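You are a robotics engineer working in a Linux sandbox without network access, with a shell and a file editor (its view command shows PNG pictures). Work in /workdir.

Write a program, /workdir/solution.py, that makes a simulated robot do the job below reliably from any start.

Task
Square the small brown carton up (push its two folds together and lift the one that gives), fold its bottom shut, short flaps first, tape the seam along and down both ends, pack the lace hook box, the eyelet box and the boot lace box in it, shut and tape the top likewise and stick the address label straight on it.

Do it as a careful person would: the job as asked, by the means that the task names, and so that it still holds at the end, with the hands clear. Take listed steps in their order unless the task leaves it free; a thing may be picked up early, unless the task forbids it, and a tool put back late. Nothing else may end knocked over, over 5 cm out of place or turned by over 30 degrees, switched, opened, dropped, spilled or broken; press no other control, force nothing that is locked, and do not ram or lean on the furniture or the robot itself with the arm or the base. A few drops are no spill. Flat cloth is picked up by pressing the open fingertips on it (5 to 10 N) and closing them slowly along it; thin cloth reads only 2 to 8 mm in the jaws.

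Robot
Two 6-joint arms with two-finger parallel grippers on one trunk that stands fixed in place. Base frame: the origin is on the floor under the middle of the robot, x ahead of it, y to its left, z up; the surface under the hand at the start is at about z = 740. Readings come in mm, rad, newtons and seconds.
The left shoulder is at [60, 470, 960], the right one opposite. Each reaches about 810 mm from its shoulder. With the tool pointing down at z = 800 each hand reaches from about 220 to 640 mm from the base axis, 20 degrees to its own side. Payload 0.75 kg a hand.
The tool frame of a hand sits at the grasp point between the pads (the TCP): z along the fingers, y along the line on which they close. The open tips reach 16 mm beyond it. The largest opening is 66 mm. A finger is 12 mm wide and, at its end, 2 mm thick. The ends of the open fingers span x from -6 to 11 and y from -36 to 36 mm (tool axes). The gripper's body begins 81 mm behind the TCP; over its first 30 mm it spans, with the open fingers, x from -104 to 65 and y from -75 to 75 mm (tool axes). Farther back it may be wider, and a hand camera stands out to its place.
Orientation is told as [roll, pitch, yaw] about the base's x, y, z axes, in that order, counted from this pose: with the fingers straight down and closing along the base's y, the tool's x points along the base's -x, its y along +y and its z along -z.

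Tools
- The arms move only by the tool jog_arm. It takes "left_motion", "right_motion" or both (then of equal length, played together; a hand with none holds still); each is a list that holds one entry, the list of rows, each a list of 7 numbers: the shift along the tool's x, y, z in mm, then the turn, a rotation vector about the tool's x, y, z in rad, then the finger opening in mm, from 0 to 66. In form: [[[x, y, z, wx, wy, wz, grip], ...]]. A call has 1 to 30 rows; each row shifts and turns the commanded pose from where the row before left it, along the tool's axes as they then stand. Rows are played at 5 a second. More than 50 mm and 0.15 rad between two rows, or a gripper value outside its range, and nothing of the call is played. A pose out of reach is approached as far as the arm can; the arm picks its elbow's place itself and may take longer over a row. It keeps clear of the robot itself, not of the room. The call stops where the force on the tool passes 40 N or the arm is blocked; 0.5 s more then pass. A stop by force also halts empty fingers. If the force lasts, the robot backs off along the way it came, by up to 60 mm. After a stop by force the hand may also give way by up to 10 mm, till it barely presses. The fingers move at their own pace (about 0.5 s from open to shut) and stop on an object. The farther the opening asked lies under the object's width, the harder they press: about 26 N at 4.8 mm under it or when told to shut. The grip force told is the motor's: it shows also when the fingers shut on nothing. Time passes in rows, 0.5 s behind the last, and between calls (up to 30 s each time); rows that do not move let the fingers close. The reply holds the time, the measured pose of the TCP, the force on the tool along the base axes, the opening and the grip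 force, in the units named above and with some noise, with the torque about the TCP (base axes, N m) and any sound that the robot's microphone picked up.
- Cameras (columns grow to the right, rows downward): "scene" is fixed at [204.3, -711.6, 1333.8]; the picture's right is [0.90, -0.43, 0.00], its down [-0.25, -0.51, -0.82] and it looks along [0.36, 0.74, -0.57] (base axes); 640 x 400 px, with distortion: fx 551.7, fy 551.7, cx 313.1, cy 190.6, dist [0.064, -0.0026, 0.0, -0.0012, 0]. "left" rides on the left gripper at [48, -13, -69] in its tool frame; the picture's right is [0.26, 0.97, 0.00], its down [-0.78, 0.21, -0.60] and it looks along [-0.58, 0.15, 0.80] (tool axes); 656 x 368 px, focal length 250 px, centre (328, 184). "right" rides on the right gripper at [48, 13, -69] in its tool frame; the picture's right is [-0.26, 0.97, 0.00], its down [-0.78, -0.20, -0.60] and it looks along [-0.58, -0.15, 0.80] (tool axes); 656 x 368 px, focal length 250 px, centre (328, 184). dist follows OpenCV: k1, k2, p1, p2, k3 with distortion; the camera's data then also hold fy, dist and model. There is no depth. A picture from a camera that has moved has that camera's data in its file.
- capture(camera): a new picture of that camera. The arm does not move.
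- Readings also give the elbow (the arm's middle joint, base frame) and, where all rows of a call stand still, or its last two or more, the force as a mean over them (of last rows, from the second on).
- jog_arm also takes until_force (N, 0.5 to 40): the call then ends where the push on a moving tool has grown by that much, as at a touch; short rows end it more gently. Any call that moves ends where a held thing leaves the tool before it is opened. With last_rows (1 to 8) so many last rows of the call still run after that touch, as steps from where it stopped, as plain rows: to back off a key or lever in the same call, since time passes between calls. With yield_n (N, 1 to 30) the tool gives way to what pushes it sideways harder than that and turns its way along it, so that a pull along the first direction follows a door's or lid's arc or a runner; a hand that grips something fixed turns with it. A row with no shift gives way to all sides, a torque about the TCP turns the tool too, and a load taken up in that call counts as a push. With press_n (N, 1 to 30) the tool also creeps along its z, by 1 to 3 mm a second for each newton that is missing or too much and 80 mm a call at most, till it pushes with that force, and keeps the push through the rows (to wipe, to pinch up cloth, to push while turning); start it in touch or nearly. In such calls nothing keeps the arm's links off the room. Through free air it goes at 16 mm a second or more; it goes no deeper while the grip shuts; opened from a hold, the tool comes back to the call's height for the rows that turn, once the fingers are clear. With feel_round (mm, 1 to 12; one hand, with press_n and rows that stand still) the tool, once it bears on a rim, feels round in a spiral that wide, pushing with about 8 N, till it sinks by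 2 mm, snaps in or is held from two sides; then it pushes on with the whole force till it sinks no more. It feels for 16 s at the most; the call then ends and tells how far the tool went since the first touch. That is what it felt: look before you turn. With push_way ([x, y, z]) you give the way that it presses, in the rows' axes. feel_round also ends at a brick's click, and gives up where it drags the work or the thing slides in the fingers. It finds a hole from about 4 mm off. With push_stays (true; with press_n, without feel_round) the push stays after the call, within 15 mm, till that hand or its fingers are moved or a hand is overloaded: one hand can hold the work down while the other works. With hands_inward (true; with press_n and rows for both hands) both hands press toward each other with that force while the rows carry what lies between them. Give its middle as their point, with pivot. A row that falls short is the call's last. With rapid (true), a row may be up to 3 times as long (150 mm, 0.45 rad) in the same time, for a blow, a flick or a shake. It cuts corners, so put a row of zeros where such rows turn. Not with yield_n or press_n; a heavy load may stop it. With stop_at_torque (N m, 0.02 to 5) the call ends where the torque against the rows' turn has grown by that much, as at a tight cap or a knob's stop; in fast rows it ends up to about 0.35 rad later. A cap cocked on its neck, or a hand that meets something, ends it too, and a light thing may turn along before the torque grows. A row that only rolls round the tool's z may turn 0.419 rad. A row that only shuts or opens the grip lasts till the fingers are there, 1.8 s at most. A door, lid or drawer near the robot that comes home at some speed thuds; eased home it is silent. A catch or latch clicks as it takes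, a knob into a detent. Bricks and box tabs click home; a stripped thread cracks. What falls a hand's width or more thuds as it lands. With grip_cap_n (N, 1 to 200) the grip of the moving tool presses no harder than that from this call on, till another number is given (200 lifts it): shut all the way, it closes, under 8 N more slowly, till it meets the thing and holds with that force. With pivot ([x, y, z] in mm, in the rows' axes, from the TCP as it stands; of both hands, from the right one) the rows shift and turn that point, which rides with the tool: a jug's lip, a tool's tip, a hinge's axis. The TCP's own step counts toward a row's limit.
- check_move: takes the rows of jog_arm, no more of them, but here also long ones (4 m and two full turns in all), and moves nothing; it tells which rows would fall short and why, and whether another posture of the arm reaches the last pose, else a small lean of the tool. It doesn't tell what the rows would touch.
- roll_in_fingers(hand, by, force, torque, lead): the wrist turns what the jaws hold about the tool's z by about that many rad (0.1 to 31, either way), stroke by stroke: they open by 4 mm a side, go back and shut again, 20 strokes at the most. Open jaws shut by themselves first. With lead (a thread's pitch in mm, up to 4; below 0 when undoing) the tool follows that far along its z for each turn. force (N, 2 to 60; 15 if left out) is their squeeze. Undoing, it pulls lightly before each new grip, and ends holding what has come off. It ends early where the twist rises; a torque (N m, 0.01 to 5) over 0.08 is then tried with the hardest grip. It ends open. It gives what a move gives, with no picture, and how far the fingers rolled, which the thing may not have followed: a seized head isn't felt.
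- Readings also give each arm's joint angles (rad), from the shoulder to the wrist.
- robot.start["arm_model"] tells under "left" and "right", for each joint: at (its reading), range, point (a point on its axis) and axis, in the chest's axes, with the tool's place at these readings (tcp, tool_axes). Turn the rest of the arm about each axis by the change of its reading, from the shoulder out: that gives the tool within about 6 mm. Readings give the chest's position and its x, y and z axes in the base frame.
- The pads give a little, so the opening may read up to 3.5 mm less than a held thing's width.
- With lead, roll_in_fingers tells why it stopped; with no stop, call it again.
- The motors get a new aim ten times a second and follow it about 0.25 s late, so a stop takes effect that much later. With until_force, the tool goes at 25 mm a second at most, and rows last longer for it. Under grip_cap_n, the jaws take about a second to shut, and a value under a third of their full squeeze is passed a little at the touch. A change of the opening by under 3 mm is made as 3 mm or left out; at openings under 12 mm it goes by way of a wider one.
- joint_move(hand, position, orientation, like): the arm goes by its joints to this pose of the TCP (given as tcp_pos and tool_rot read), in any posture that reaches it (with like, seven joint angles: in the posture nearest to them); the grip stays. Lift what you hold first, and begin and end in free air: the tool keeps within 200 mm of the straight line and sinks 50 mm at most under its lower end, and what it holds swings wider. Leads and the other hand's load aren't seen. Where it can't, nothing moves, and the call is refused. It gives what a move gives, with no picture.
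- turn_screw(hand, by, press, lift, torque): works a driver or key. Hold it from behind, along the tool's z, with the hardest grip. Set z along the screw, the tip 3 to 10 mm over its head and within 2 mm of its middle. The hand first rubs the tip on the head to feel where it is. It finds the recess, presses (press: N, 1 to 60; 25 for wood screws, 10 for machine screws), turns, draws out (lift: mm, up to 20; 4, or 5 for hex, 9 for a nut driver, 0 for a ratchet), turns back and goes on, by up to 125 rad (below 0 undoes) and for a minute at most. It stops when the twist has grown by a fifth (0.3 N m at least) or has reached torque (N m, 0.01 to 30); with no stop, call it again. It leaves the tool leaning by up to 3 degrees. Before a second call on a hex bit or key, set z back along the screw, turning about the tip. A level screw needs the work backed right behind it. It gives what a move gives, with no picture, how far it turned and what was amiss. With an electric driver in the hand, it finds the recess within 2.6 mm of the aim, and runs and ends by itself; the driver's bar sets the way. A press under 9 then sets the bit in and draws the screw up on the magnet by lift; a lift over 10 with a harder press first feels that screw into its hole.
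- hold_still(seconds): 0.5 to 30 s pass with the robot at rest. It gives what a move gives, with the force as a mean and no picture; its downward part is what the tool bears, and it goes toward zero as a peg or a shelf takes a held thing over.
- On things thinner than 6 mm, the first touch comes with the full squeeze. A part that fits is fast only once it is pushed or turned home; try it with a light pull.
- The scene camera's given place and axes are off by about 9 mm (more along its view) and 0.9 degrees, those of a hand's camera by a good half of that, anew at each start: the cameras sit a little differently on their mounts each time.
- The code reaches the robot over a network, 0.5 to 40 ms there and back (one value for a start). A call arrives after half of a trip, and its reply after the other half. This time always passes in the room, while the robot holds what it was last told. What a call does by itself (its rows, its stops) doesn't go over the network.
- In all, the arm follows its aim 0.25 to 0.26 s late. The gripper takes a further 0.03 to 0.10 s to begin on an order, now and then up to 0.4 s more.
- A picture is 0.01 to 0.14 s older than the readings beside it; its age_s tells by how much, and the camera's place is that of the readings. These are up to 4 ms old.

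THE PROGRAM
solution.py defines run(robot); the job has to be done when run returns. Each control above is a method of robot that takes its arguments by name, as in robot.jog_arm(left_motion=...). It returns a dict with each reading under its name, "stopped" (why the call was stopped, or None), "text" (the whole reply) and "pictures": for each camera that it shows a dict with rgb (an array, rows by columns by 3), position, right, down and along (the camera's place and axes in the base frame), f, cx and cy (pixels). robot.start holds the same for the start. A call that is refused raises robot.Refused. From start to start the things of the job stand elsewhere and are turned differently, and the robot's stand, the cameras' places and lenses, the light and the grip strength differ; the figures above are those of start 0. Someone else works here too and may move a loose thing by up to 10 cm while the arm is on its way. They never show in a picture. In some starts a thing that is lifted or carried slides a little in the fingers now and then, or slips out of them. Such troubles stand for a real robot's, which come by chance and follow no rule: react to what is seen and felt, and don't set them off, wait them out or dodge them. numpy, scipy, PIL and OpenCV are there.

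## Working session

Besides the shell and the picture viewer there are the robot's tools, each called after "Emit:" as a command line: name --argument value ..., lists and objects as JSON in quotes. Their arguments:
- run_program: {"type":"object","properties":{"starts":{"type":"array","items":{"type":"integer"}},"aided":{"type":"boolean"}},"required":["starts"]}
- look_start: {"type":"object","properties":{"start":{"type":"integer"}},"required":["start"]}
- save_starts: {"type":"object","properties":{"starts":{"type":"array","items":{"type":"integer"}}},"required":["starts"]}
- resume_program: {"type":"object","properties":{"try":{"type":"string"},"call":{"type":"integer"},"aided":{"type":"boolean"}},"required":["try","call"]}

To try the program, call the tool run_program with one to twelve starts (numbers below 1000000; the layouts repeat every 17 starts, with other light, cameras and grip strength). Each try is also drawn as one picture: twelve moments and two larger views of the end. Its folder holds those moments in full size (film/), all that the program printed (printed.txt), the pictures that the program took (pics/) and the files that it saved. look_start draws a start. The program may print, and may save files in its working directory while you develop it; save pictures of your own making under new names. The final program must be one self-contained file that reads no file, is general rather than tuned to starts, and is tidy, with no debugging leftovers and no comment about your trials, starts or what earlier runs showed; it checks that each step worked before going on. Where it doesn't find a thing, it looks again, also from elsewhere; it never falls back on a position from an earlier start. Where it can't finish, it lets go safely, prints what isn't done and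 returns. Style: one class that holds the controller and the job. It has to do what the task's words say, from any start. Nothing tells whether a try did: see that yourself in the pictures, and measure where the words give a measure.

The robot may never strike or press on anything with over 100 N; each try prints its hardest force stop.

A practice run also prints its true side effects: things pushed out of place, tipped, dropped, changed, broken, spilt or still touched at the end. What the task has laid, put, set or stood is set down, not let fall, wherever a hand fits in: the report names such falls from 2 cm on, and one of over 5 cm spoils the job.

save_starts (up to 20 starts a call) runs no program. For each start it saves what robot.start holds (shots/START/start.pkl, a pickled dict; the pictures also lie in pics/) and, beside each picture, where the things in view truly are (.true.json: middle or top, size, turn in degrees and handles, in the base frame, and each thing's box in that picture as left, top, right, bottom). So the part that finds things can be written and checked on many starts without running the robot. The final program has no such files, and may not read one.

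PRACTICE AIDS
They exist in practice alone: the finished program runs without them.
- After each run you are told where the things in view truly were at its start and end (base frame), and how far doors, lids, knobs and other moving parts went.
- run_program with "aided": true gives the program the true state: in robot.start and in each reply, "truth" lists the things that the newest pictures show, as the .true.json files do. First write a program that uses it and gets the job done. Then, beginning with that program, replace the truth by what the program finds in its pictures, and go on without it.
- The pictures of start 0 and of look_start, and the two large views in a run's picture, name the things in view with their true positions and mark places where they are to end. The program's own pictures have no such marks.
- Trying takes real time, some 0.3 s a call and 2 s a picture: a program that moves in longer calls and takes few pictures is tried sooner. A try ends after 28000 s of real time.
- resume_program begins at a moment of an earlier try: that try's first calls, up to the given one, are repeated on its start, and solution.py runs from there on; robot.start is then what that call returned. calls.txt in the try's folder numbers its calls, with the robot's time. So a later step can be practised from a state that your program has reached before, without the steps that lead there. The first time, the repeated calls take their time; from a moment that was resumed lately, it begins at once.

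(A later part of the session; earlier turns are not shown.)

```bash
cd /workdir && cat src/30_vision.py src/40_survey.py
```

```text
    # -------------------------------------------------------------------------------------------------- pictures

    def snap(self, camera):
        """A new picture, freed of distortion and of the camera's colour cast."""
        picture = self.robot.capture(camera=camera)['pictures'][camera]
        rgb = picture['rgb']
        place = picture['position'], np.c_[picture['right'], picture['down'], picture['along']]
        view = Record(camera=camera, f=picture['f'], centre=np.array([picture['cx'], picture['cy']]), scores={},
                      weight=1.0 if camera in SIDE else 0.35)
        if 'dist' in picture:
            matrix = np.array([[view.f, 0, picture['cx']], [0, picture['fy'], picture['cy']], [0, 0, 1]])
            rgb = cv2.undistort(rgb, matrix, np.array(picture['dist']), None, matrix * [1, view.f / picture['fy'], 1])
        if camera in SIDE:
            p, axes = self.read_pose(camera)
            point, turned = self.nominal.setdefault(camera, (axes.T @ (place[0] - p), axes.T @ place[1]))
            view.q = self.read_joints(camera, tip_at(place[0], place[1] @ turned.T, point))
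        self.nominal.setdefault(camera, place)
        smooth = cv2.GaussianBlur(rgb.astype(np.float32), (0, 0), 0.8) + 4
        view.chroma, view.bright = np.log(smooth[..., [0, 2]] / smooth[..., [1]]), smooth.max(2)
        mat = (view.chroma[..., 0] < -0.1) & (view.chroma[..., 1] < 0.05) & (view.bright > 60) & (view.bright < 250)
        known = self.mat_colour.setdefault(camera, [])
        view.white = 1.2 * np.median(view.bright[mat]) if mat.mean() > 0.03 else 190
        if mat.mean() > 0.03:
            known.append(np.median(view.chroma[mat], 0))
        view.chroma -= np.median(known, 0) if known else (-0.25, -0.2)
        return view

    def lens(self, view):
        """Where the camera truly was, and its axes."""
        mount, (p, axes) = self.mount[view.camera], self.nominal[view.camera]
        p, axes = p + mount[:3], turn(mount[3:]) @ axes
        if view.camera == 'scene':
            return p, axes
        tcp, tool = forward(view.camera, view.q + self.arm[view.camera].offset)
        return tcp + tool @ p, tool @ axes

    @staticmethod
    def project(view, lens, points):
        local = (points - lens[0]) @ lens[1]
        return view.centre + view.f * local[..., :2] / np.maximum(local[..., 2:], 1)

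    @staticmethod
    def evidence(view, colours):
        """For each pixel: 1 where it has one of the colours, -1 where it has not, 0 where the dark robot may be."""
        if colours not in view.scores:
            away = {name: np.min([np.hypot(view.chroma[..., 0] - a, view.chroma[..., 1] - b) for a, b in shades], 0)
                    for name, shades in COLOURS.items()}
            light, score = view.bright / view.white, -1

            def nearness(names):
                own, rest = ([away[name] for name in away if (name in names) == wanted] for wanted in (True, False))
                return np.clip((np.min(rest, 0) - np.min(own, 0)) / 0.25, -1, 1)

            grey = nearness({'white'})
            if set(colours) - {'white'}:
                score = nearness(set(colours) - {'white'}) * np.clip((view.bright - 32) / 22, 0, 1)
                score *= np.where(grey > 0, np.clip(10 * light - 4.5, 0, 1), 1)
            if 'white' in colours:
                score = np.maximum(score, np.minimum(grey, np.clip((light - 0.92) / 0.2, -1, 1)))
            view.scores[colours] = score.astype(np.float32)
        return view.scores[colours]

    def outlines(self, view, lens, parts):
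        """The outline of each part in the picture, and each of its corners as a mix of the part's points."""
        found = []
        for part in parts:
            depth, mix = (part - lens[0]) @ lens[1][:, 2] - 12, np.eye(len(part))
            if depth.min() < 0:
                i, j = np.nonzero((depth[:, None] >= 0) & (depth < 0))
                t = (depth[i] / (depth[i] - depth[j]))[:, None]
                mix = np.vstack([mix[depth >= 0], mix[i] * (1 - t) + mix[j] * t])
            pixels = self.project(view, lens, mix @ part).astype(np.float32)
            hull = cv2.convexHull(pixels, returnPoints=False)[:, 0] if len(mix) else []
            found.append((pixels[hull], mix[hull]))
        return found

    @staticmethod
    def silhouette(view, outlines):
        mask = np.zeros(view.bright.shape, np.uint8)
        for pixels, _ in outlines:
            if len(pixels):
                cv2.fillConvexPoly(mask, np.round(pixels * 8).astype(np.int32), 1, shift=3)
        return mask

    def share(self, views, colours, parts):
        """Of the pixels in which the parts should show, the share that has the colours."""
        scores = np.concatenate([self.evidence(view, colours)[self.silhouette(
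            view, self.outlines(view, self.lens(view), parts)) > 0] for view in views])
        return (scores > 0.3).sum() / max(20, (np.abs(scores) > 0.3).sum())

    def edges(self, view, colours, parts, reach):
        """Pair points on the silhouette's rim with the picture's edges within this many pixels of them."""
        lens, points = self.lens(view), np.vstack(parts)
        outlines, first, mixes, normals = self.outlines(view, lens, parts), 0, [np.zeros((0, len(points)))], [[0, 0]]
        for part, (pixels, mix) in zip(parts, outlines):
            for i in range(len(pixels)):
                side = pixels[i] - pixels[i - 1]
                count = int(min(np.hypot(*side) / 5 + 0.6, 70))
                t = (np.arange(count)[:, None] + 0.5) / max(count, 1)
                mixes.append(np.zeros((count, len(points))))
                mixes[-1][:, first:first + len(part)] = mix[i - 1] * (1 - t) + mix[i] * t
                normals += [np.array([side[1], -side[0]]) / (np.hypot(*side) + 1e-9)] * count
            first += len(part)
        mix, normal = np.vstack(mixes), np.reshape(normals[1:], (-1, 2))
        pixel = self.project(view, lens, mix @ points)
        rim = map_coordinates(self.silhouette(view, outlines), (pixel + 1.8 * normal).T[::-1], order=0, cval=1) == 0
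        mix, normal, pixel = mix[rim], normal[rim], pixel[rim]
        offsets = np.arange(-reach - 3, reach + 3.1, 0.5)
        line = pixel[:, None] + normal[:, None] * offsets[:, None]
        profile = map_coordinates(self.evidence(view, colours), line.T[::-1], order=1).T
        window = np.lib.stride_tricks.sliding_window_view(profile, 13, axis=1)
        inner, outer = window[..., :5].mean(2), window[..., 8:].mean(2)
        fall = np.minimum(inner, -outer)
        best = (fall - 0.25 * np.abs(offsets[6:-6]) / reach - 0.3 * np.abs(window[..., 6])).argmax(1)
        each = np.arange(len(best))
        good = fall[each, best] > 0.4
        crossing = offsets[6 + best] + 0.25 * np.clip(window[each, best, 2:11].sum(1), -4, 4)
        middle = window[:, window.shape[1] // 2]
        in_sight = good | (np.minimum(np.abs(middle[:, 1]), np.abs(middle[:, 11])) > 0.5)
        return Record(view=view, mix=mix[good], normal=normal[good], in_sight=in_sight.sum(),
                      level=((pixel * normal).sum(1) + crossing)[good])

    def slips(self, edges, parts):
        """By how many pixels the rim of the parts lies off each edge."""
        pixels = self.project(edges.view, self.lens(edges.view), edges.mix @ np.vstack(parts))
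        return (pixels * edges.normal).sum(1) - edges.level

    def align(self, views, colours, shape, guess, spread, reaches):
        """Fit a shape's parameters to the edges; gives them, and the share of the rim in sight that lies on one."""
        free, at = np.flatnonzero(spread), np.array(guess, float)
        scale = np.array(spread, float)[free]

        def residuals(values):
            at[free] = values
            parts = shape(at)
            slips = [self.slips(edges, parts) * edges.view.weight / max(1, reach / 5) for edges in paired]
            soft = np.concatenate(slips)
            return np.r_[np.sign(soft) * np.sqrt(np.log1p(soft ** 2)), 2 * (values - np.take(guess, free)) / scale]

        for reach in reaches:
            paired = [self.edges(view, colours, shape(at), reach) for view in views]
            at[free] = least_squares(residuals, at[free].copy(), x_scale=scale, diff_step=None, max_nfev=12).x
        close = sum((np.abs(self.slips(edges, shape(at))) < 2).sum() * edges.view.weight for edges in paired)
        return at, close / max(25, sum(edges.in_sight * edges.view.weight for edges in paired))

    def climb(self, views, colours, shape, guess, spread):
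        """Shift a shape's parameters step by step till it covers as much of its colours as it can."""
        lenses = [self.lens(view) for view in views]

        def cover(at):
            parts = shape(at)
            return sum(view.weight * float(np.vdot(self.evidence(view, colours), self.silhouette(
                view, self.outlines(view, lens, parts)))) for view, lens in zip(views, lenses))

        at, best = np.array(guess, float), cover(guess)
        for size in (1, 0.5, 0.25, 0.12, 0.06):
            for _ in range(8):
                before = best
                for i, sign in product(np.flatnonzero(spread), (1, -1)):
                    trial = at + np.eye(len(at))[i] * sign * size * spread[i]
                    value = cover(trial)
                    if value > best + 15 * size:
                        at, best = trial, value
                if best == before:
                    break
        return at

    def plan_view(self, views, colours, z):
        """The evidence as it falls on a level plane over the table, in cells of 5 mm; also the cells' places."""
        cells = np.stack(np.meshgrid(np.arange(160, 720, 5.0), np.arange(-800, 520, 5.0), [z], indexing='ij'), 3)[:, :, 0]
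        seen = np.array([map_coordinates(self.evidence(view, colours), self.project(
            view, self.lens(view), cells).T[::-1], order=1).T for view in views])
        return seen.sum(0) / np.maximum(np.abs(seen).sum(0), 1), cells

    def scan(self, views, thing, z):
        """Search the table for the place and yaw at which a thing that shows all the marking colours fits best."""
        seen, cells = self.plan_view(views, thing.colours, z)
        marked = [np.maximum(self.plan_view(views, (mark,), z)[0], 0) for mark in thing.marks]
        best = -np.inf, thing.at
        for yaw in thing.yaws:
            inside = np.zeros((121, 121), np.uint8)
            for part in thing.shape(np.r_[0, 0, yaw, thing.at[3:]]):
                cv2.fillConvexPoly(inside, cv2.convexHull(np.round(part[:, 1::-1] / 5 + 60).astype(np.int32)), 1)
            near = cv2.dilate(inside, np.ones((7, 7), np.uint8))
            match = cv2.filter2D(seen, -1, 1.5 * inside - 0.5 * near, borderType=cv2.BORDER_CONSTANT)
            for mark in marked:
                match *= np.minimum(1, cv2.filter2D(mark, -1, near / (0.15 * inside.sum())))
            if match.max() > best[0]:
                best = match.max(), np.r_[cells.reshape(-1, 3)[match.argmax(), :2], yaw, thing.at[3:]]
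        return best[1]

    def measure(self, views, thing, spread):
        """Fit a thing to the views, starting from where it is believed to be; gives the fit and its support."""
        rough = self.climb(views, thing.colours, thing.shape, thing.at, spread)
        return self.align(views, thing.colours, thing.shape, rough, spread, (7, 4, 3))

    def vantage(self, hand, target, azimuth, dip, distance, roll=0):
        """The pose from which the hand's camera sees the target in this direction, clear of the fingers."""
        axes = pointing(azimuth, dip, roll) @ spin(1, np.radians(14))
        return tip_at(target - distance * pointing(azimuth, dip)[:, 2], axes, np.array([48, 13 * SIDE[hand], -69]))

    def peek(self, hand, target, azimuth, dip, distance):
        """A picture of the target from as near to this direction and distance as the arm gets."""
        changes = product((0, 15, -15, 35, -35, 60, -60, 90, -90), (0, 12, -12, 25, -25), (0, 40, -40, 90, 160),
                          (0, 30, -30, 70, -70))
        ranked = sorted(changes, key=lambda change: np.abs(change) @ [1, 1.2, 0.35, 0.5])
        self.prepare(hand, ((None, [self.vantage(hand, target, azimuth + a, dip + b, distance + c, roll)])
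                            for a, b, c, roll in ranked), enough=20)
        return self.snap(hand)

    # ---------------------------------------------------------------------------------------------------- survey

    def calibration_poses(self, hand, count):
        """Joint angles, as different from each other as can be, at which the hand's camera sees the flat carton."""
        carton, obstacles, usable = self.things['carton'].at, self.obstacles(), []
        for _ in range(2500):
            target = np.r_[carton[:2], TABLE] + yawed(carton[2]) @ self.random.uniform([-70, -80, 0], [210, 80, 0])
            pose = self.vantage(hand, target, *self.random.uniform([-180, 35, 200, -180], [180, 90, 430, 180]))
            q = inverse(hand, [pose], self.random.choice([1, -1]))
            if np.isfinite(q).all() and abs(q[0, 4]) > 0.3 and self.room(hand, q, obstacles)[0] > 25:
                usable.append(q[0])
        usable, chosen = np.array(usable), [self.arm[hand].goal]
        for _ in range(count):
            nearest = np.linalg.norm((usable[:, None] - chosen) * [2, 2, 2, 1, 1.5, 1], axis=2).min(1)
            chosen.append(usable[nearest.argmax()])
        for i in range(1, count):
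            chosen[i:] = sorted(chosen[i:], key=lambda q: len(joint_line(chosen[i - 1], q)))
        return chosen[1:]

    def calibrate(self, views):
        """Find the joints' offsets and the cameras' mounts from views of the flat carton; gives the fit's support."""
        carton = self.things['carton']

        def shape(values):
            self.mount = dict(zip(self.mount, values[3:21].reshape(3, 6).copy()))
            for hand, offset in zip(SIDE, np.radians(values[21:]).reshape(2, 6)):
                arm = self.arm[hand]
                arm.goal, arm.offset = arm.goal + offset - arm.offset, offset
            return carton.shape(np.r_[values[:3], carton.at[3]])

        spread = [40, 40, 8] + [15, 15, 15, 1.5, 1.5, 1.5] + [12, 12, 12, 1, 1, 1] * 2 + [2, 1, 1, 5, 5, 5] * 2
        values, support = self.align(views, carton.colours, shape, np.r_[carton.at[:3], np.zeros(30)], spread,
                                     (45, 30, 20, 12, 7, 4, 3))
        shape(values)
        carton.at[:3] = values[:3]
        return support

    def overview(self, hand, spread=0):
        """Pictures of a hand's half of the table, taken from a little elsewhere if a spread is given."""
        side, views = SIDE[hand], []
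        for x, y in product((320, 490), [170 if hand == 'left' else -500]):
            target = np.r_[[x, y] + self.random.normal(0, spread, 2), TABLE + 30]
            views.append(self.peek(hand, target, side * self.random.normal(12, spread), 70, 370))
        return views

    def find(self, name, views, hand):
        """Search the table for a thing; if these views do not show it well, look again from elsewhere."""
        thing = self.things.pop(name)
        top = np.vstack(thing.shape(thing.at))[:, 2].max() - 3
        for attempt in range(4):
            thing.at = self.scan(views, thing, top)
            thing.at, support = self.measure(views, thing, (12, 12, 8, 0))
            if support > 0.55 and self.share(views, thing.colours, thing.shape(thing.at)) > 0.6:
                self.things[name] = thing
                return thing
            views = self.overview(hand, 40) + (self.overview(other(hand), 40) if attempt else [])
        raise RuntimeError(f'the {name} was not found')

    def add(self, name, shape, at, marks=(), more=(), yaws=range(-90, 90, 10), bulk=None):
        """Enter a thing: its shape, the parameters of that, its marking and further colours, and what it fills."""
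        self.things[name] = Record(shape=shape, at=np.array(at, float), marks=marks, colours=marks + more, yaws=yaws,
                                   bulk=bulk)

    def survey(self):
        """Calibrate on the flat carton, then find everything else."""
        self.add('unknown', resting([block((520, 1400, 85))]), (450, -100, 0, TABLE))
        for camera in self.mount:
            self.snap(camera)
        for hand in SIDE:
            self.park(hand)
        for _ in range(3):
            views = [self.snap('scene')]
            self.add('carton', lying_carton, (0, 0, 0, 2), ('card',), ('amber',), range(-175, 0, 5))
            carton = self.find('carton', views, 'right')
            for hand in SIDE:
                for q in self.calibration_poses(hand, 11):
                    self.travel(hand, q)
                    views.append(self.snap(hand))
                self.park(hand)
            views.append(self.snap('scene'))
            before, after = (self.measure([view], carton, (30, 30, 8, 0))[0] for view in (views[0], views[-1]))
            if np.abs(before - after).max() < 4 and self.calibrate(views[:-1]) > 0.7:
                break
        else:
            raise RuntimeError('the cameras could not be calibrated')
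        left, right = self.overview('left') + views[-1:], self.overview('right') + views[-1:]
        for name, (colour, size) in GOODS.items():
            self.add(name, resting([block(size)]), (0, 0, 0, TABLE + BOARD[2]), (colour, 'white'))
            self.find(name, left, 'left')
        self.add('board', resting([block(BOARD)]), (*self.things['eyelet box'].at[:3], TABLE), ('card',))
        self.things['board'].at = self.measure(left, self.things['board'], (15, 15, 5, 0))[0]
        self.add('label', resting([block(LABEL)]), (0, 0, 0, TABLE + FEEDER[2]), ('white',),
                 bulk=resting([block(LABEL), block(FEEDER, 25) - Z * FEEDER[2]]))
        self.find('label', left, 'left')
        self.add('tape gun', resting(GUN_BODY[:2]), (0, 0, 0, TABLE + 29), ('red', 'amber'), ('cloth',),
                 range(-180, 180, 10), resting(GUN_BODY))
        self.find('tape gun', right, 'right')
        del self.things['unknown']
```

```bash
cd /workdir && for f in dev/b.sh dev/harness.py dev/j1.py dev/mock.py dev/off.py dev/errs.py dev/ed.py dev/t3.py dev/ls.sh dev/sheet.py; do echo "## $f"; cat $f; done
```

```text
## dev/b.sh
#!/bin/bash
# build a dev solution: src + harness + job file
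cd /workdir; cat src/[1-8]*.py dev/harness.py "$@" > solution.py; python3 -c "import ast;ast.parse(open('solution.py').read())"
## dev/harness.py


# ======================================================================== dev harness
import pickle, time, traceback, marshal, types, glob, os, json
np.set_printoptions(precision=1, suppress=True, linewidth=220)
class Spy:
    def __init__(y, robot, s): y.r = robot; y.s = s
    def __getattr__(y, k): return getattr(y.r, k)
    def capture(y, camera):
        y.got = r = y.r.capture(camera=camera); y.s.n += 1; y.s.take(r); return r
class Dev(CartonPacker):
    def __init__(s, robot):
        s.n = 0; s.T = {}; s.shots = []; s.out = open('log.txt', 'w', buffering=1); s.t0 = time.time()
        super().__init__(Spy(robot, s)); s.take(robot.start)
    def log(s, *a): print(f"[{s.n} {s.reply['time']:.0f}s]", *a, file=s.out)
    def take(s, r):
        s.fresh = {t['name'].replace('small brown carton ', ''): t for t in r.get('truth', [])}; s.T.update(s.fresh)
    def call(s, control, **k):
        s.n += 1
        r = super().call(control, **k); s.take(r)
        ex = [x for x in r['text'].split('\n') if not x.startswith(('left_', 'right_', 'chest', 'time', 'right joints', 'left joints', 'stops so far', 'Stops so far'))]
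        if ex and control != 'capture': s.log('  !!', control, [x[:200] for x in ex], np.array(r['left_force']), np.array(r['right_force']))
        return r
    def snap(s, camera):
        v = super().snap(camera); r = s.reply; v.index = len(s.shots)
        s.shots.append(dict(n=s.n, cam=camera, reply={k: x for k, x in r.items() if k not in ('pictures', 'truth')}, T=dict(s.T), fresh=list(s.fresh),
            nominal=s.nominal, pic={k: x for k, x in s.robot.got['pictures'][camera].items() if k != 'rgb'}, mount=dict(s.mount), off={h: s.arm[h].offset for h in SIDE},
            things={k: t.at.copy() for k, t in s.things.items()}, stage=getattr(s, 'stage', '')))
        return v
    def name_of(s, thing): return next((k for k, t in s.things.items() if t is thing), str(thing.colours))
    def measure(s, views, thing, spread):
        at, sup = super().measure(views, thing, spread)
        s.log('  measure', s.name_of(thing), [v.index for v in views], 'from', thing.at, 'to', at, f'sup {sup:.2f}', s.true_of(thing)); return at, sup
    def true_of(s, thing):
        k = {'card': 'small brown carton', 'blue': 'lace hook box', 'yellow': 'eyelet box', 'green': 'boot lace box', 'white': 'address label', 'red': 'red tape gun'}[thing.colours[0]]
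        if s.name_of(thing) == 'board': k = 'goods board'
        t = s.T.get(k)
        if not t: return ''
        if k == 'small brown carton' and 'left wall' in s.T:
            W = s.T['left wall']['now']; fl = {k.replace(' flap', '').replace(' bottom', 'B').replace(' top', 'T'): round(v['now']) for k, v in s.T.items() if 'flap' in k and abs(v['now']) > 2}
            c = np.array(t['centre'], float)
            if c[2] > 770:
                sg = 1 if c[2] > 830 else -1; u = level(t['yaw']); v = np.cross(Z, u) * sg; c = c + v * 1.75 + blend(u, v, W) * 70
            return f"TRUE {c} {t['yaw']} tilt {t['tilt']} W {W} {fl}"
        return f"TRUE {t['centre']} {t['yaw']} tilt {t['tilt']}"
    def calibrate(s, views):
        sup = super().calibrate(views); s.log('calibrate', f'{sup:.2f}', s.things['carton'].at, s.true_of(s.things['carton']), {h: np.degrees(a.offset) for h, a in s.arm.items()}, s.mount); return sup
    def choose(s, hand, options, *a, **k):
        t = time.time(); b = super().choose(hand, options, *a, **k)
        if b.room < 5 or getattr(b, 'choice', 0) is not None: s.log('  choose', hand, getattr(b, 'choice', None), f'room {b.room:.0f}', np.degrees(getattr(b, 'start', 0)).round(), f'{time.time() - t:.1f}s')
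        return b
    def err(s, h, tag=''):
        s.log('  ', tag, h, 'at', s.pose(h)[0], 'miss', s.miss(h), 'F', np.array(s.reply[h + '_force']), 'w', s.width(h))
    def save(s, name):
        import copy
        d = {k: v for k, v in s.__dict__.items() if k not in ('robot', 'reply', 'shots', 'out', 't0')}
        d['things'] = {k: (t.colours, t.at, {a: b for a, b in vars(t).items() if a not in ('colours', 'at', 'shape', 'bulk')}, pack_fn(t.shape), pack_fn(t.bulk)) for k, t in s.things.items()}
        pickle.dump(d, open(name + '.pkl', 'wb')); s.log('SAVED', name, 'call', s.n)
    def load(s, path):
        d = pickle.load(open(path, 'rb')); T = dict(s.T)
        d['things'] = {k: Record(colours=c, at=at, shape=unpack_fn(a), bulk=unpack_fn(b), **rest) for k, (c, at, rest, a, b) in d['things'].items()}
        s.__dict__.update(d); s.T.update(T)
    def dump(s): pickle.dump(s.shots, open('shots.pkl', 'wb'))
def pack_fn(f):
    if f is None: return None
    return f.__closure__[0].cell_contents if f.__closure__ else f.__name__
def unpack_fn(x): return None if x is None else globals()[x] if isinstance(x, str) else resting(x)
def run(robot):
    s = Dev(robot)
    try: job(s)
    except Exception: s.log('EXC', traceback.format_exc()[-1500:]); print('EXC', traceback.format_exc()[-120:])
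    finally: s.log('END real', round(time.time() - s.t0)); s.dump()
## dev/j1.py
def job(s):
    s.survey(); s.save('survey')
    for k in ('lace hook box','eyelet box','boot lace box','label','tape gun'):
        t=s.things[k]; h='right' if t.at[1]<-50 else 'left'; c=np.r_[t.at[:2],t.at[3]+15]-(level(t.at[2])*50 if k=='tape gun' else 0); az=bearing(c-shoulder(h))*.5
        s.measure([s.peek(h,c,az,70,230)],t,(6,6,5,0))
    s.log({k:(t.get('centre'),t.get('yaw'),t.get('size')) for k,t in s.T.items() if 'leaflet' in k or 'feeder' in k})
## dev/mock.py
# kinematic stand-in for the robot: follows rows exactly, pictures are not real
import pickle,sys,os,numpy as np
os.makedirs('/workdir/tmp/mock',exist_ok=True); os.chdir('/workdir/tmp/mock')
exec(compile(open('/workdir/solution.py').read(),'/workdir/solution.py','exec'),globals())
sys.path.insert(0,'/workdir/dev'); from lay import L
class Robot:
    class Refused(Exception): pass
    def __init__(r,i): r.start=pickle.load(open(f'/workdir/shots/{i}/start.pkl','rb')); r.t=0
class Mock(Dev):
    def call(s,control,**k):
        s.n+=1; r=dict(s.reply); r['time']+=0.5+0.2*max([len(v[0]) for a,v in k.items() if a.endswith('motion')]+[0])+k.get('seconds',0)
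        for h,a in s.arm.items():
            p,R=forward(h,a.goal); r[h+'_tcp_pos']=p; r[h+'_tool_rot']=Rotation.from_matrix(R@DOWN).as_euler('xyz'); r[h+'_joint angles']=np.insert(a.goal,2,0); r[h+'_width']=a.grip
        s.reply=r; return r
## dev/off.py
import pickle,glob,time,sys,numpy as np,cv2
np.set_printoptions(precision=1,suppress=True,linewidth=220)
src=''.join(open(f).read() for f in sorted(glob.glob('/workdir/src/[1-8]*.py')))
exec(compile(src,'SRC','exec'),globals())
class Replay:
    class Refused(Exception): pass
    def __init__(s,start): s.start=start
    def capture(s,camera): return s.next
def replay(s,reply):
    s.robot.next=reply; return s.snap(next(iter(reply['pictures'])))
def overlay(s,view,rgb,parts,colours=None,reach=3):
    im=rgb.copy(); o=s.outlines(view,s.lens(view),parts); m=s.silhouette(view,o)
    if colours: 
        e=s.evidence(view,colours); im=(im*0.7+np.stack([np.clip(e,0,1),0*e,np.clip(-e,0,1)],2)*60).astype(np.uint8)
    im[(m-cv2.erode(m,np.ones((3,3),np.uint8)))>0]=(255,255,0); return im
def sheet(ims,c=3,out='/workdir/tmp/v.png',k=1):
    h=max(i.shape[0] for i in ims); w=max(i.shape[1] for i in ims); W=np.zeros((h*((len(ims)+c-1)//c),w*c,3),np.uint8)
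    for j,i in enumerate(ims): W[j//c*h:j//c*h+i.shape[0],j%c*w:j%c*w+i.shape[1]]=i
    cv2.imwrite(out,cv2.resize(W[...,::-1],None,fx=k,fy=k,interpolation=cv2.INTER_AREA))
def load_run(d):
    """views of a dev run, with the calibration that held at its end"""
    S=pickle.load(open(d+'/shots.pkl','rb')); F=sorted(glob.glob(d+'/pics/*.png'),key=lambda f:int(f.split('/')[-1].split('_')[0]))[-len(S):]
    s=CartonPacker(Replay(S[0]['reply'])); s.nominal=S[-1]['nominal']; s.mount=S[-1]['mount']; V=[]
    for h in SIDE: s.arm[h].offset=S[-1]['off'][h]
    for x,f in zip(S,F):
        assert x['cam'] in f.split('/')[-1],(x['cam'],f)
        rgb=cv2.imread(f)[...,::-1].copy(); s.reply=x['reply']; v=replay(s,{'pictures':{x['cam']:{**x['pic'],'rgb':rgb}}}); v.rgb=rgb; v.T=x['T']; v.shot=x; V.append(v)
    return s,V
def classes(v):
    pal={'mat':(60,140,90),'card':(190,140,80),'white':(230,230,230),'red':(255,0,0),'amber':(255,150,0),'yellow':(255,255,0),'green':(0,255,0),'blue':(0,0,255),'cloth':(255,0,255)}
    k=np.argmin([np.min([np.linalg.norm(v.chroma-np.float32(c),axis=2) for c in cs],0) for cs in COLOURS.values()],0)
    return (np.array([pal.get(n,(0,255,255)) for n in COLOURS])[k]*np.clip((v.bright-32)/22,0,1)[...,None]).astype(np.uint8)
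## dev/errs.py
import sys,re,glob,numpy as np
np.set_printoptions(precision=0,suppress=True,linewidth=200)
for d in sorted(glob.glob(f'/workdir/runs/{sys.argv[1]}_start*'),key=lambda d:int(d.split('start')[1])):
    o=[]
    for l in open(d+'/log.txt'):
        m=re.search(r"measure (.*?) \[.*to \[(.*?)\] sup (\S+) TRUE \[(.*?)\] (\S+)",l) or re.search(r"(calibrate) ()\S+ \[(.*?)\] TRUE \[(.*?)\] (\S+)",l)
        if m:
            g=list(m.groups())
            if g[0]=='calibrate': g=['CAL',g[2],l.split()[3],g[3],g[4]]
            a=np.array(g[1].split(),float); t=np.array(g[3].replace(',',' ').split(),float)
            if 'carton' not in g[0]: o.append(f"{re.sub('[^a-zA-Z]','',g[0])[:3]}({a[0]-t[0]:.0f},{a[1]-t[1]:.0f},{(a[2]-float(g[4])+45)%90-45:.0f}|{float(g[2])*100:.0f})")
        elif 'EXC' in l or '!!' in l or 'END' in l: o.append(l.strip()[:150])
    print(d.split('_')[1],' '.join(o))
## dev/ed.py
def sub(p,a,b):
    p='/workdir/'+p; s=open(p).read(); assert a in s,(p,a); open(p,'w').write(s.replace(a,b))
def cut(p,a,b,new):
    p='/workdir/'+p; s=open(p).read(); i=s.index(a); j=s.index(b,i) if b else len(s); open(p,'w').write(s[:i]+new+s[j:])
## dev/t3.py
exec(open('/workdir/dev/mock.py').read())
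for i in (0,3,9):
    s=Mock(Robot(i)); s.scene_place=s.robot.start['pictures']['scene']['position']; s.snap=lambda c:None; t=time.time()
    s.add('unknown', (), resting([block((520, 1400, 85))]), (450, -100, 0, TABLE)); T=L[i]['small brown carton']
    s.add('carton', ('card',), lying_carton, (*T['centre'][:2], T['yaw'], 2))
    for h in SIDE: s.park(h); print(s.arm[h].goal)
    for h in SIDE:
        for q in s.calibration_poses(h,11): s.travel(h,q); i or print(h,np.degrees(q).round(),s.aim(h)[0],s.reply['time'])
        s.park(h)
    s.overview('left'); print(s.aim('left')[0]); s.overview('right'); print(s.aim('right')[0],s.reply['time'],time.time()-t)
## dev/ls.sh
#!/bin/bash
# last N pictures matching PATTERN of the newest run
cd /workdir; rm -f tmp/v.png; d=$(ls -dt runs/*|head -1); p=$1; n=$2; shift; shift; python3 dev/sheet.py $(ls $d/pics/*.png | grep -E "$p" | tail -$n) "$@"
## dev/sheet.py
import sys,glob
from PIL import Image, ImageDraw
def sheet(files,out,cols=3,scale=1.0,crop=None):
    ims=[Image.open(f).convert('RGB') for f in files]
    if crop: ims=[im.crop(crop) for im in ims]
    ims=[im.resize((int(im.width*scale),int(im.height*scale)),Image.LANCZOS) for im in ims]
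    w=max(i.width for i in ims);h=max(i.height for i in ims)
    rows=(len(ims)+cols-1)//cols
    W=Image.new('RGB',(w*min(cols,len(ims)),h*rows))
    for j,(im,f) in enumerate(zip(ims,files)):
        d=ImageDraw.Draw(im); t=f.split('/')[-1]; d.rectangle([0,0,7*len(t),12],fill=(0,0,0)); d.text((2,0),t,fill=(255,255,0))
        W.paste(im,((j%cols)*w,(j//cols)*h))
    W.save(out)
if __name__=='__main__':
    import argparse
    a=argparse.ArgumentParser(); a.add_argument('files',nargs='+'); a.add_argument('-c',type=int,default=3); a.add_argument('-s',type=float,default=1.0); a.add_argument('-o',default='/workdir/tmp/v.png'); a.add_argument('--crop',type=int,nargs=4)
    a=a.parse_args(); sheet(a.files,a.o,a.c,a.s,a.crop)
```

```bash
cd /workdir && for s in 8 10; do echo "## $s"; tail -12 runs/063_start$s/log.txt | cut -c1-900; tail -3 runs/063_start$s/calls.txt | cut -c1-300; done; ls runs/063_start8
```

```text
## 8
    ~~~~~~~~~^^^^^^
  File "solution.py", line 543, in park
    self.travel(hand, spots[merit.argmax()])
    ~~~~~~~~~~~^^^^^^^^^^^^^^^^^^^^^^^^^^^^^
  File "solution.py", line 531, in travel
    self.follow({hand: [*path, goal]})
    ~~~~~~~~~~~^^^^^^^^^^^^^^^^^^^^^^^
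  File "solution.py", line 373, in follow
    raise RuntimeError(f"the move was stopped ({reply['stopped'] or 'out of reach'})")
RuntimeError: the move was stopped (out of reach)

[65 179s] END real 165
63 173.9 s jog_arm
64 173.9 s capture
65 179.3 s jog_arm
## 10
    ~~~~~~~~^^
  File "solution.py", line 831, in survey
    self.travel(hand, q)
    ~~~~~~~~~~~^^^^^^^^^
  File "solution.py", line 531, in travel
    self.follow({hand: [*path, goal]})
    ~~~~~~~~~~~^^^^^^^^^^^^^^^^^^^^^^^
  File "solution.py", line 373, in follow
    raise RuntimeError(f"the move was stopped ({reply['stopped'] or 'out of reach'})")
RuntimeError: the move was stopped (out of reach)

[52 134s] END real 128
50 127.8 s jog_arm
51 127.9 s capture
52 133.8 s jog_arm
calls.txt
film
film.png
log.txt
pics
printed.txt
shots.pkl
solution.py
```

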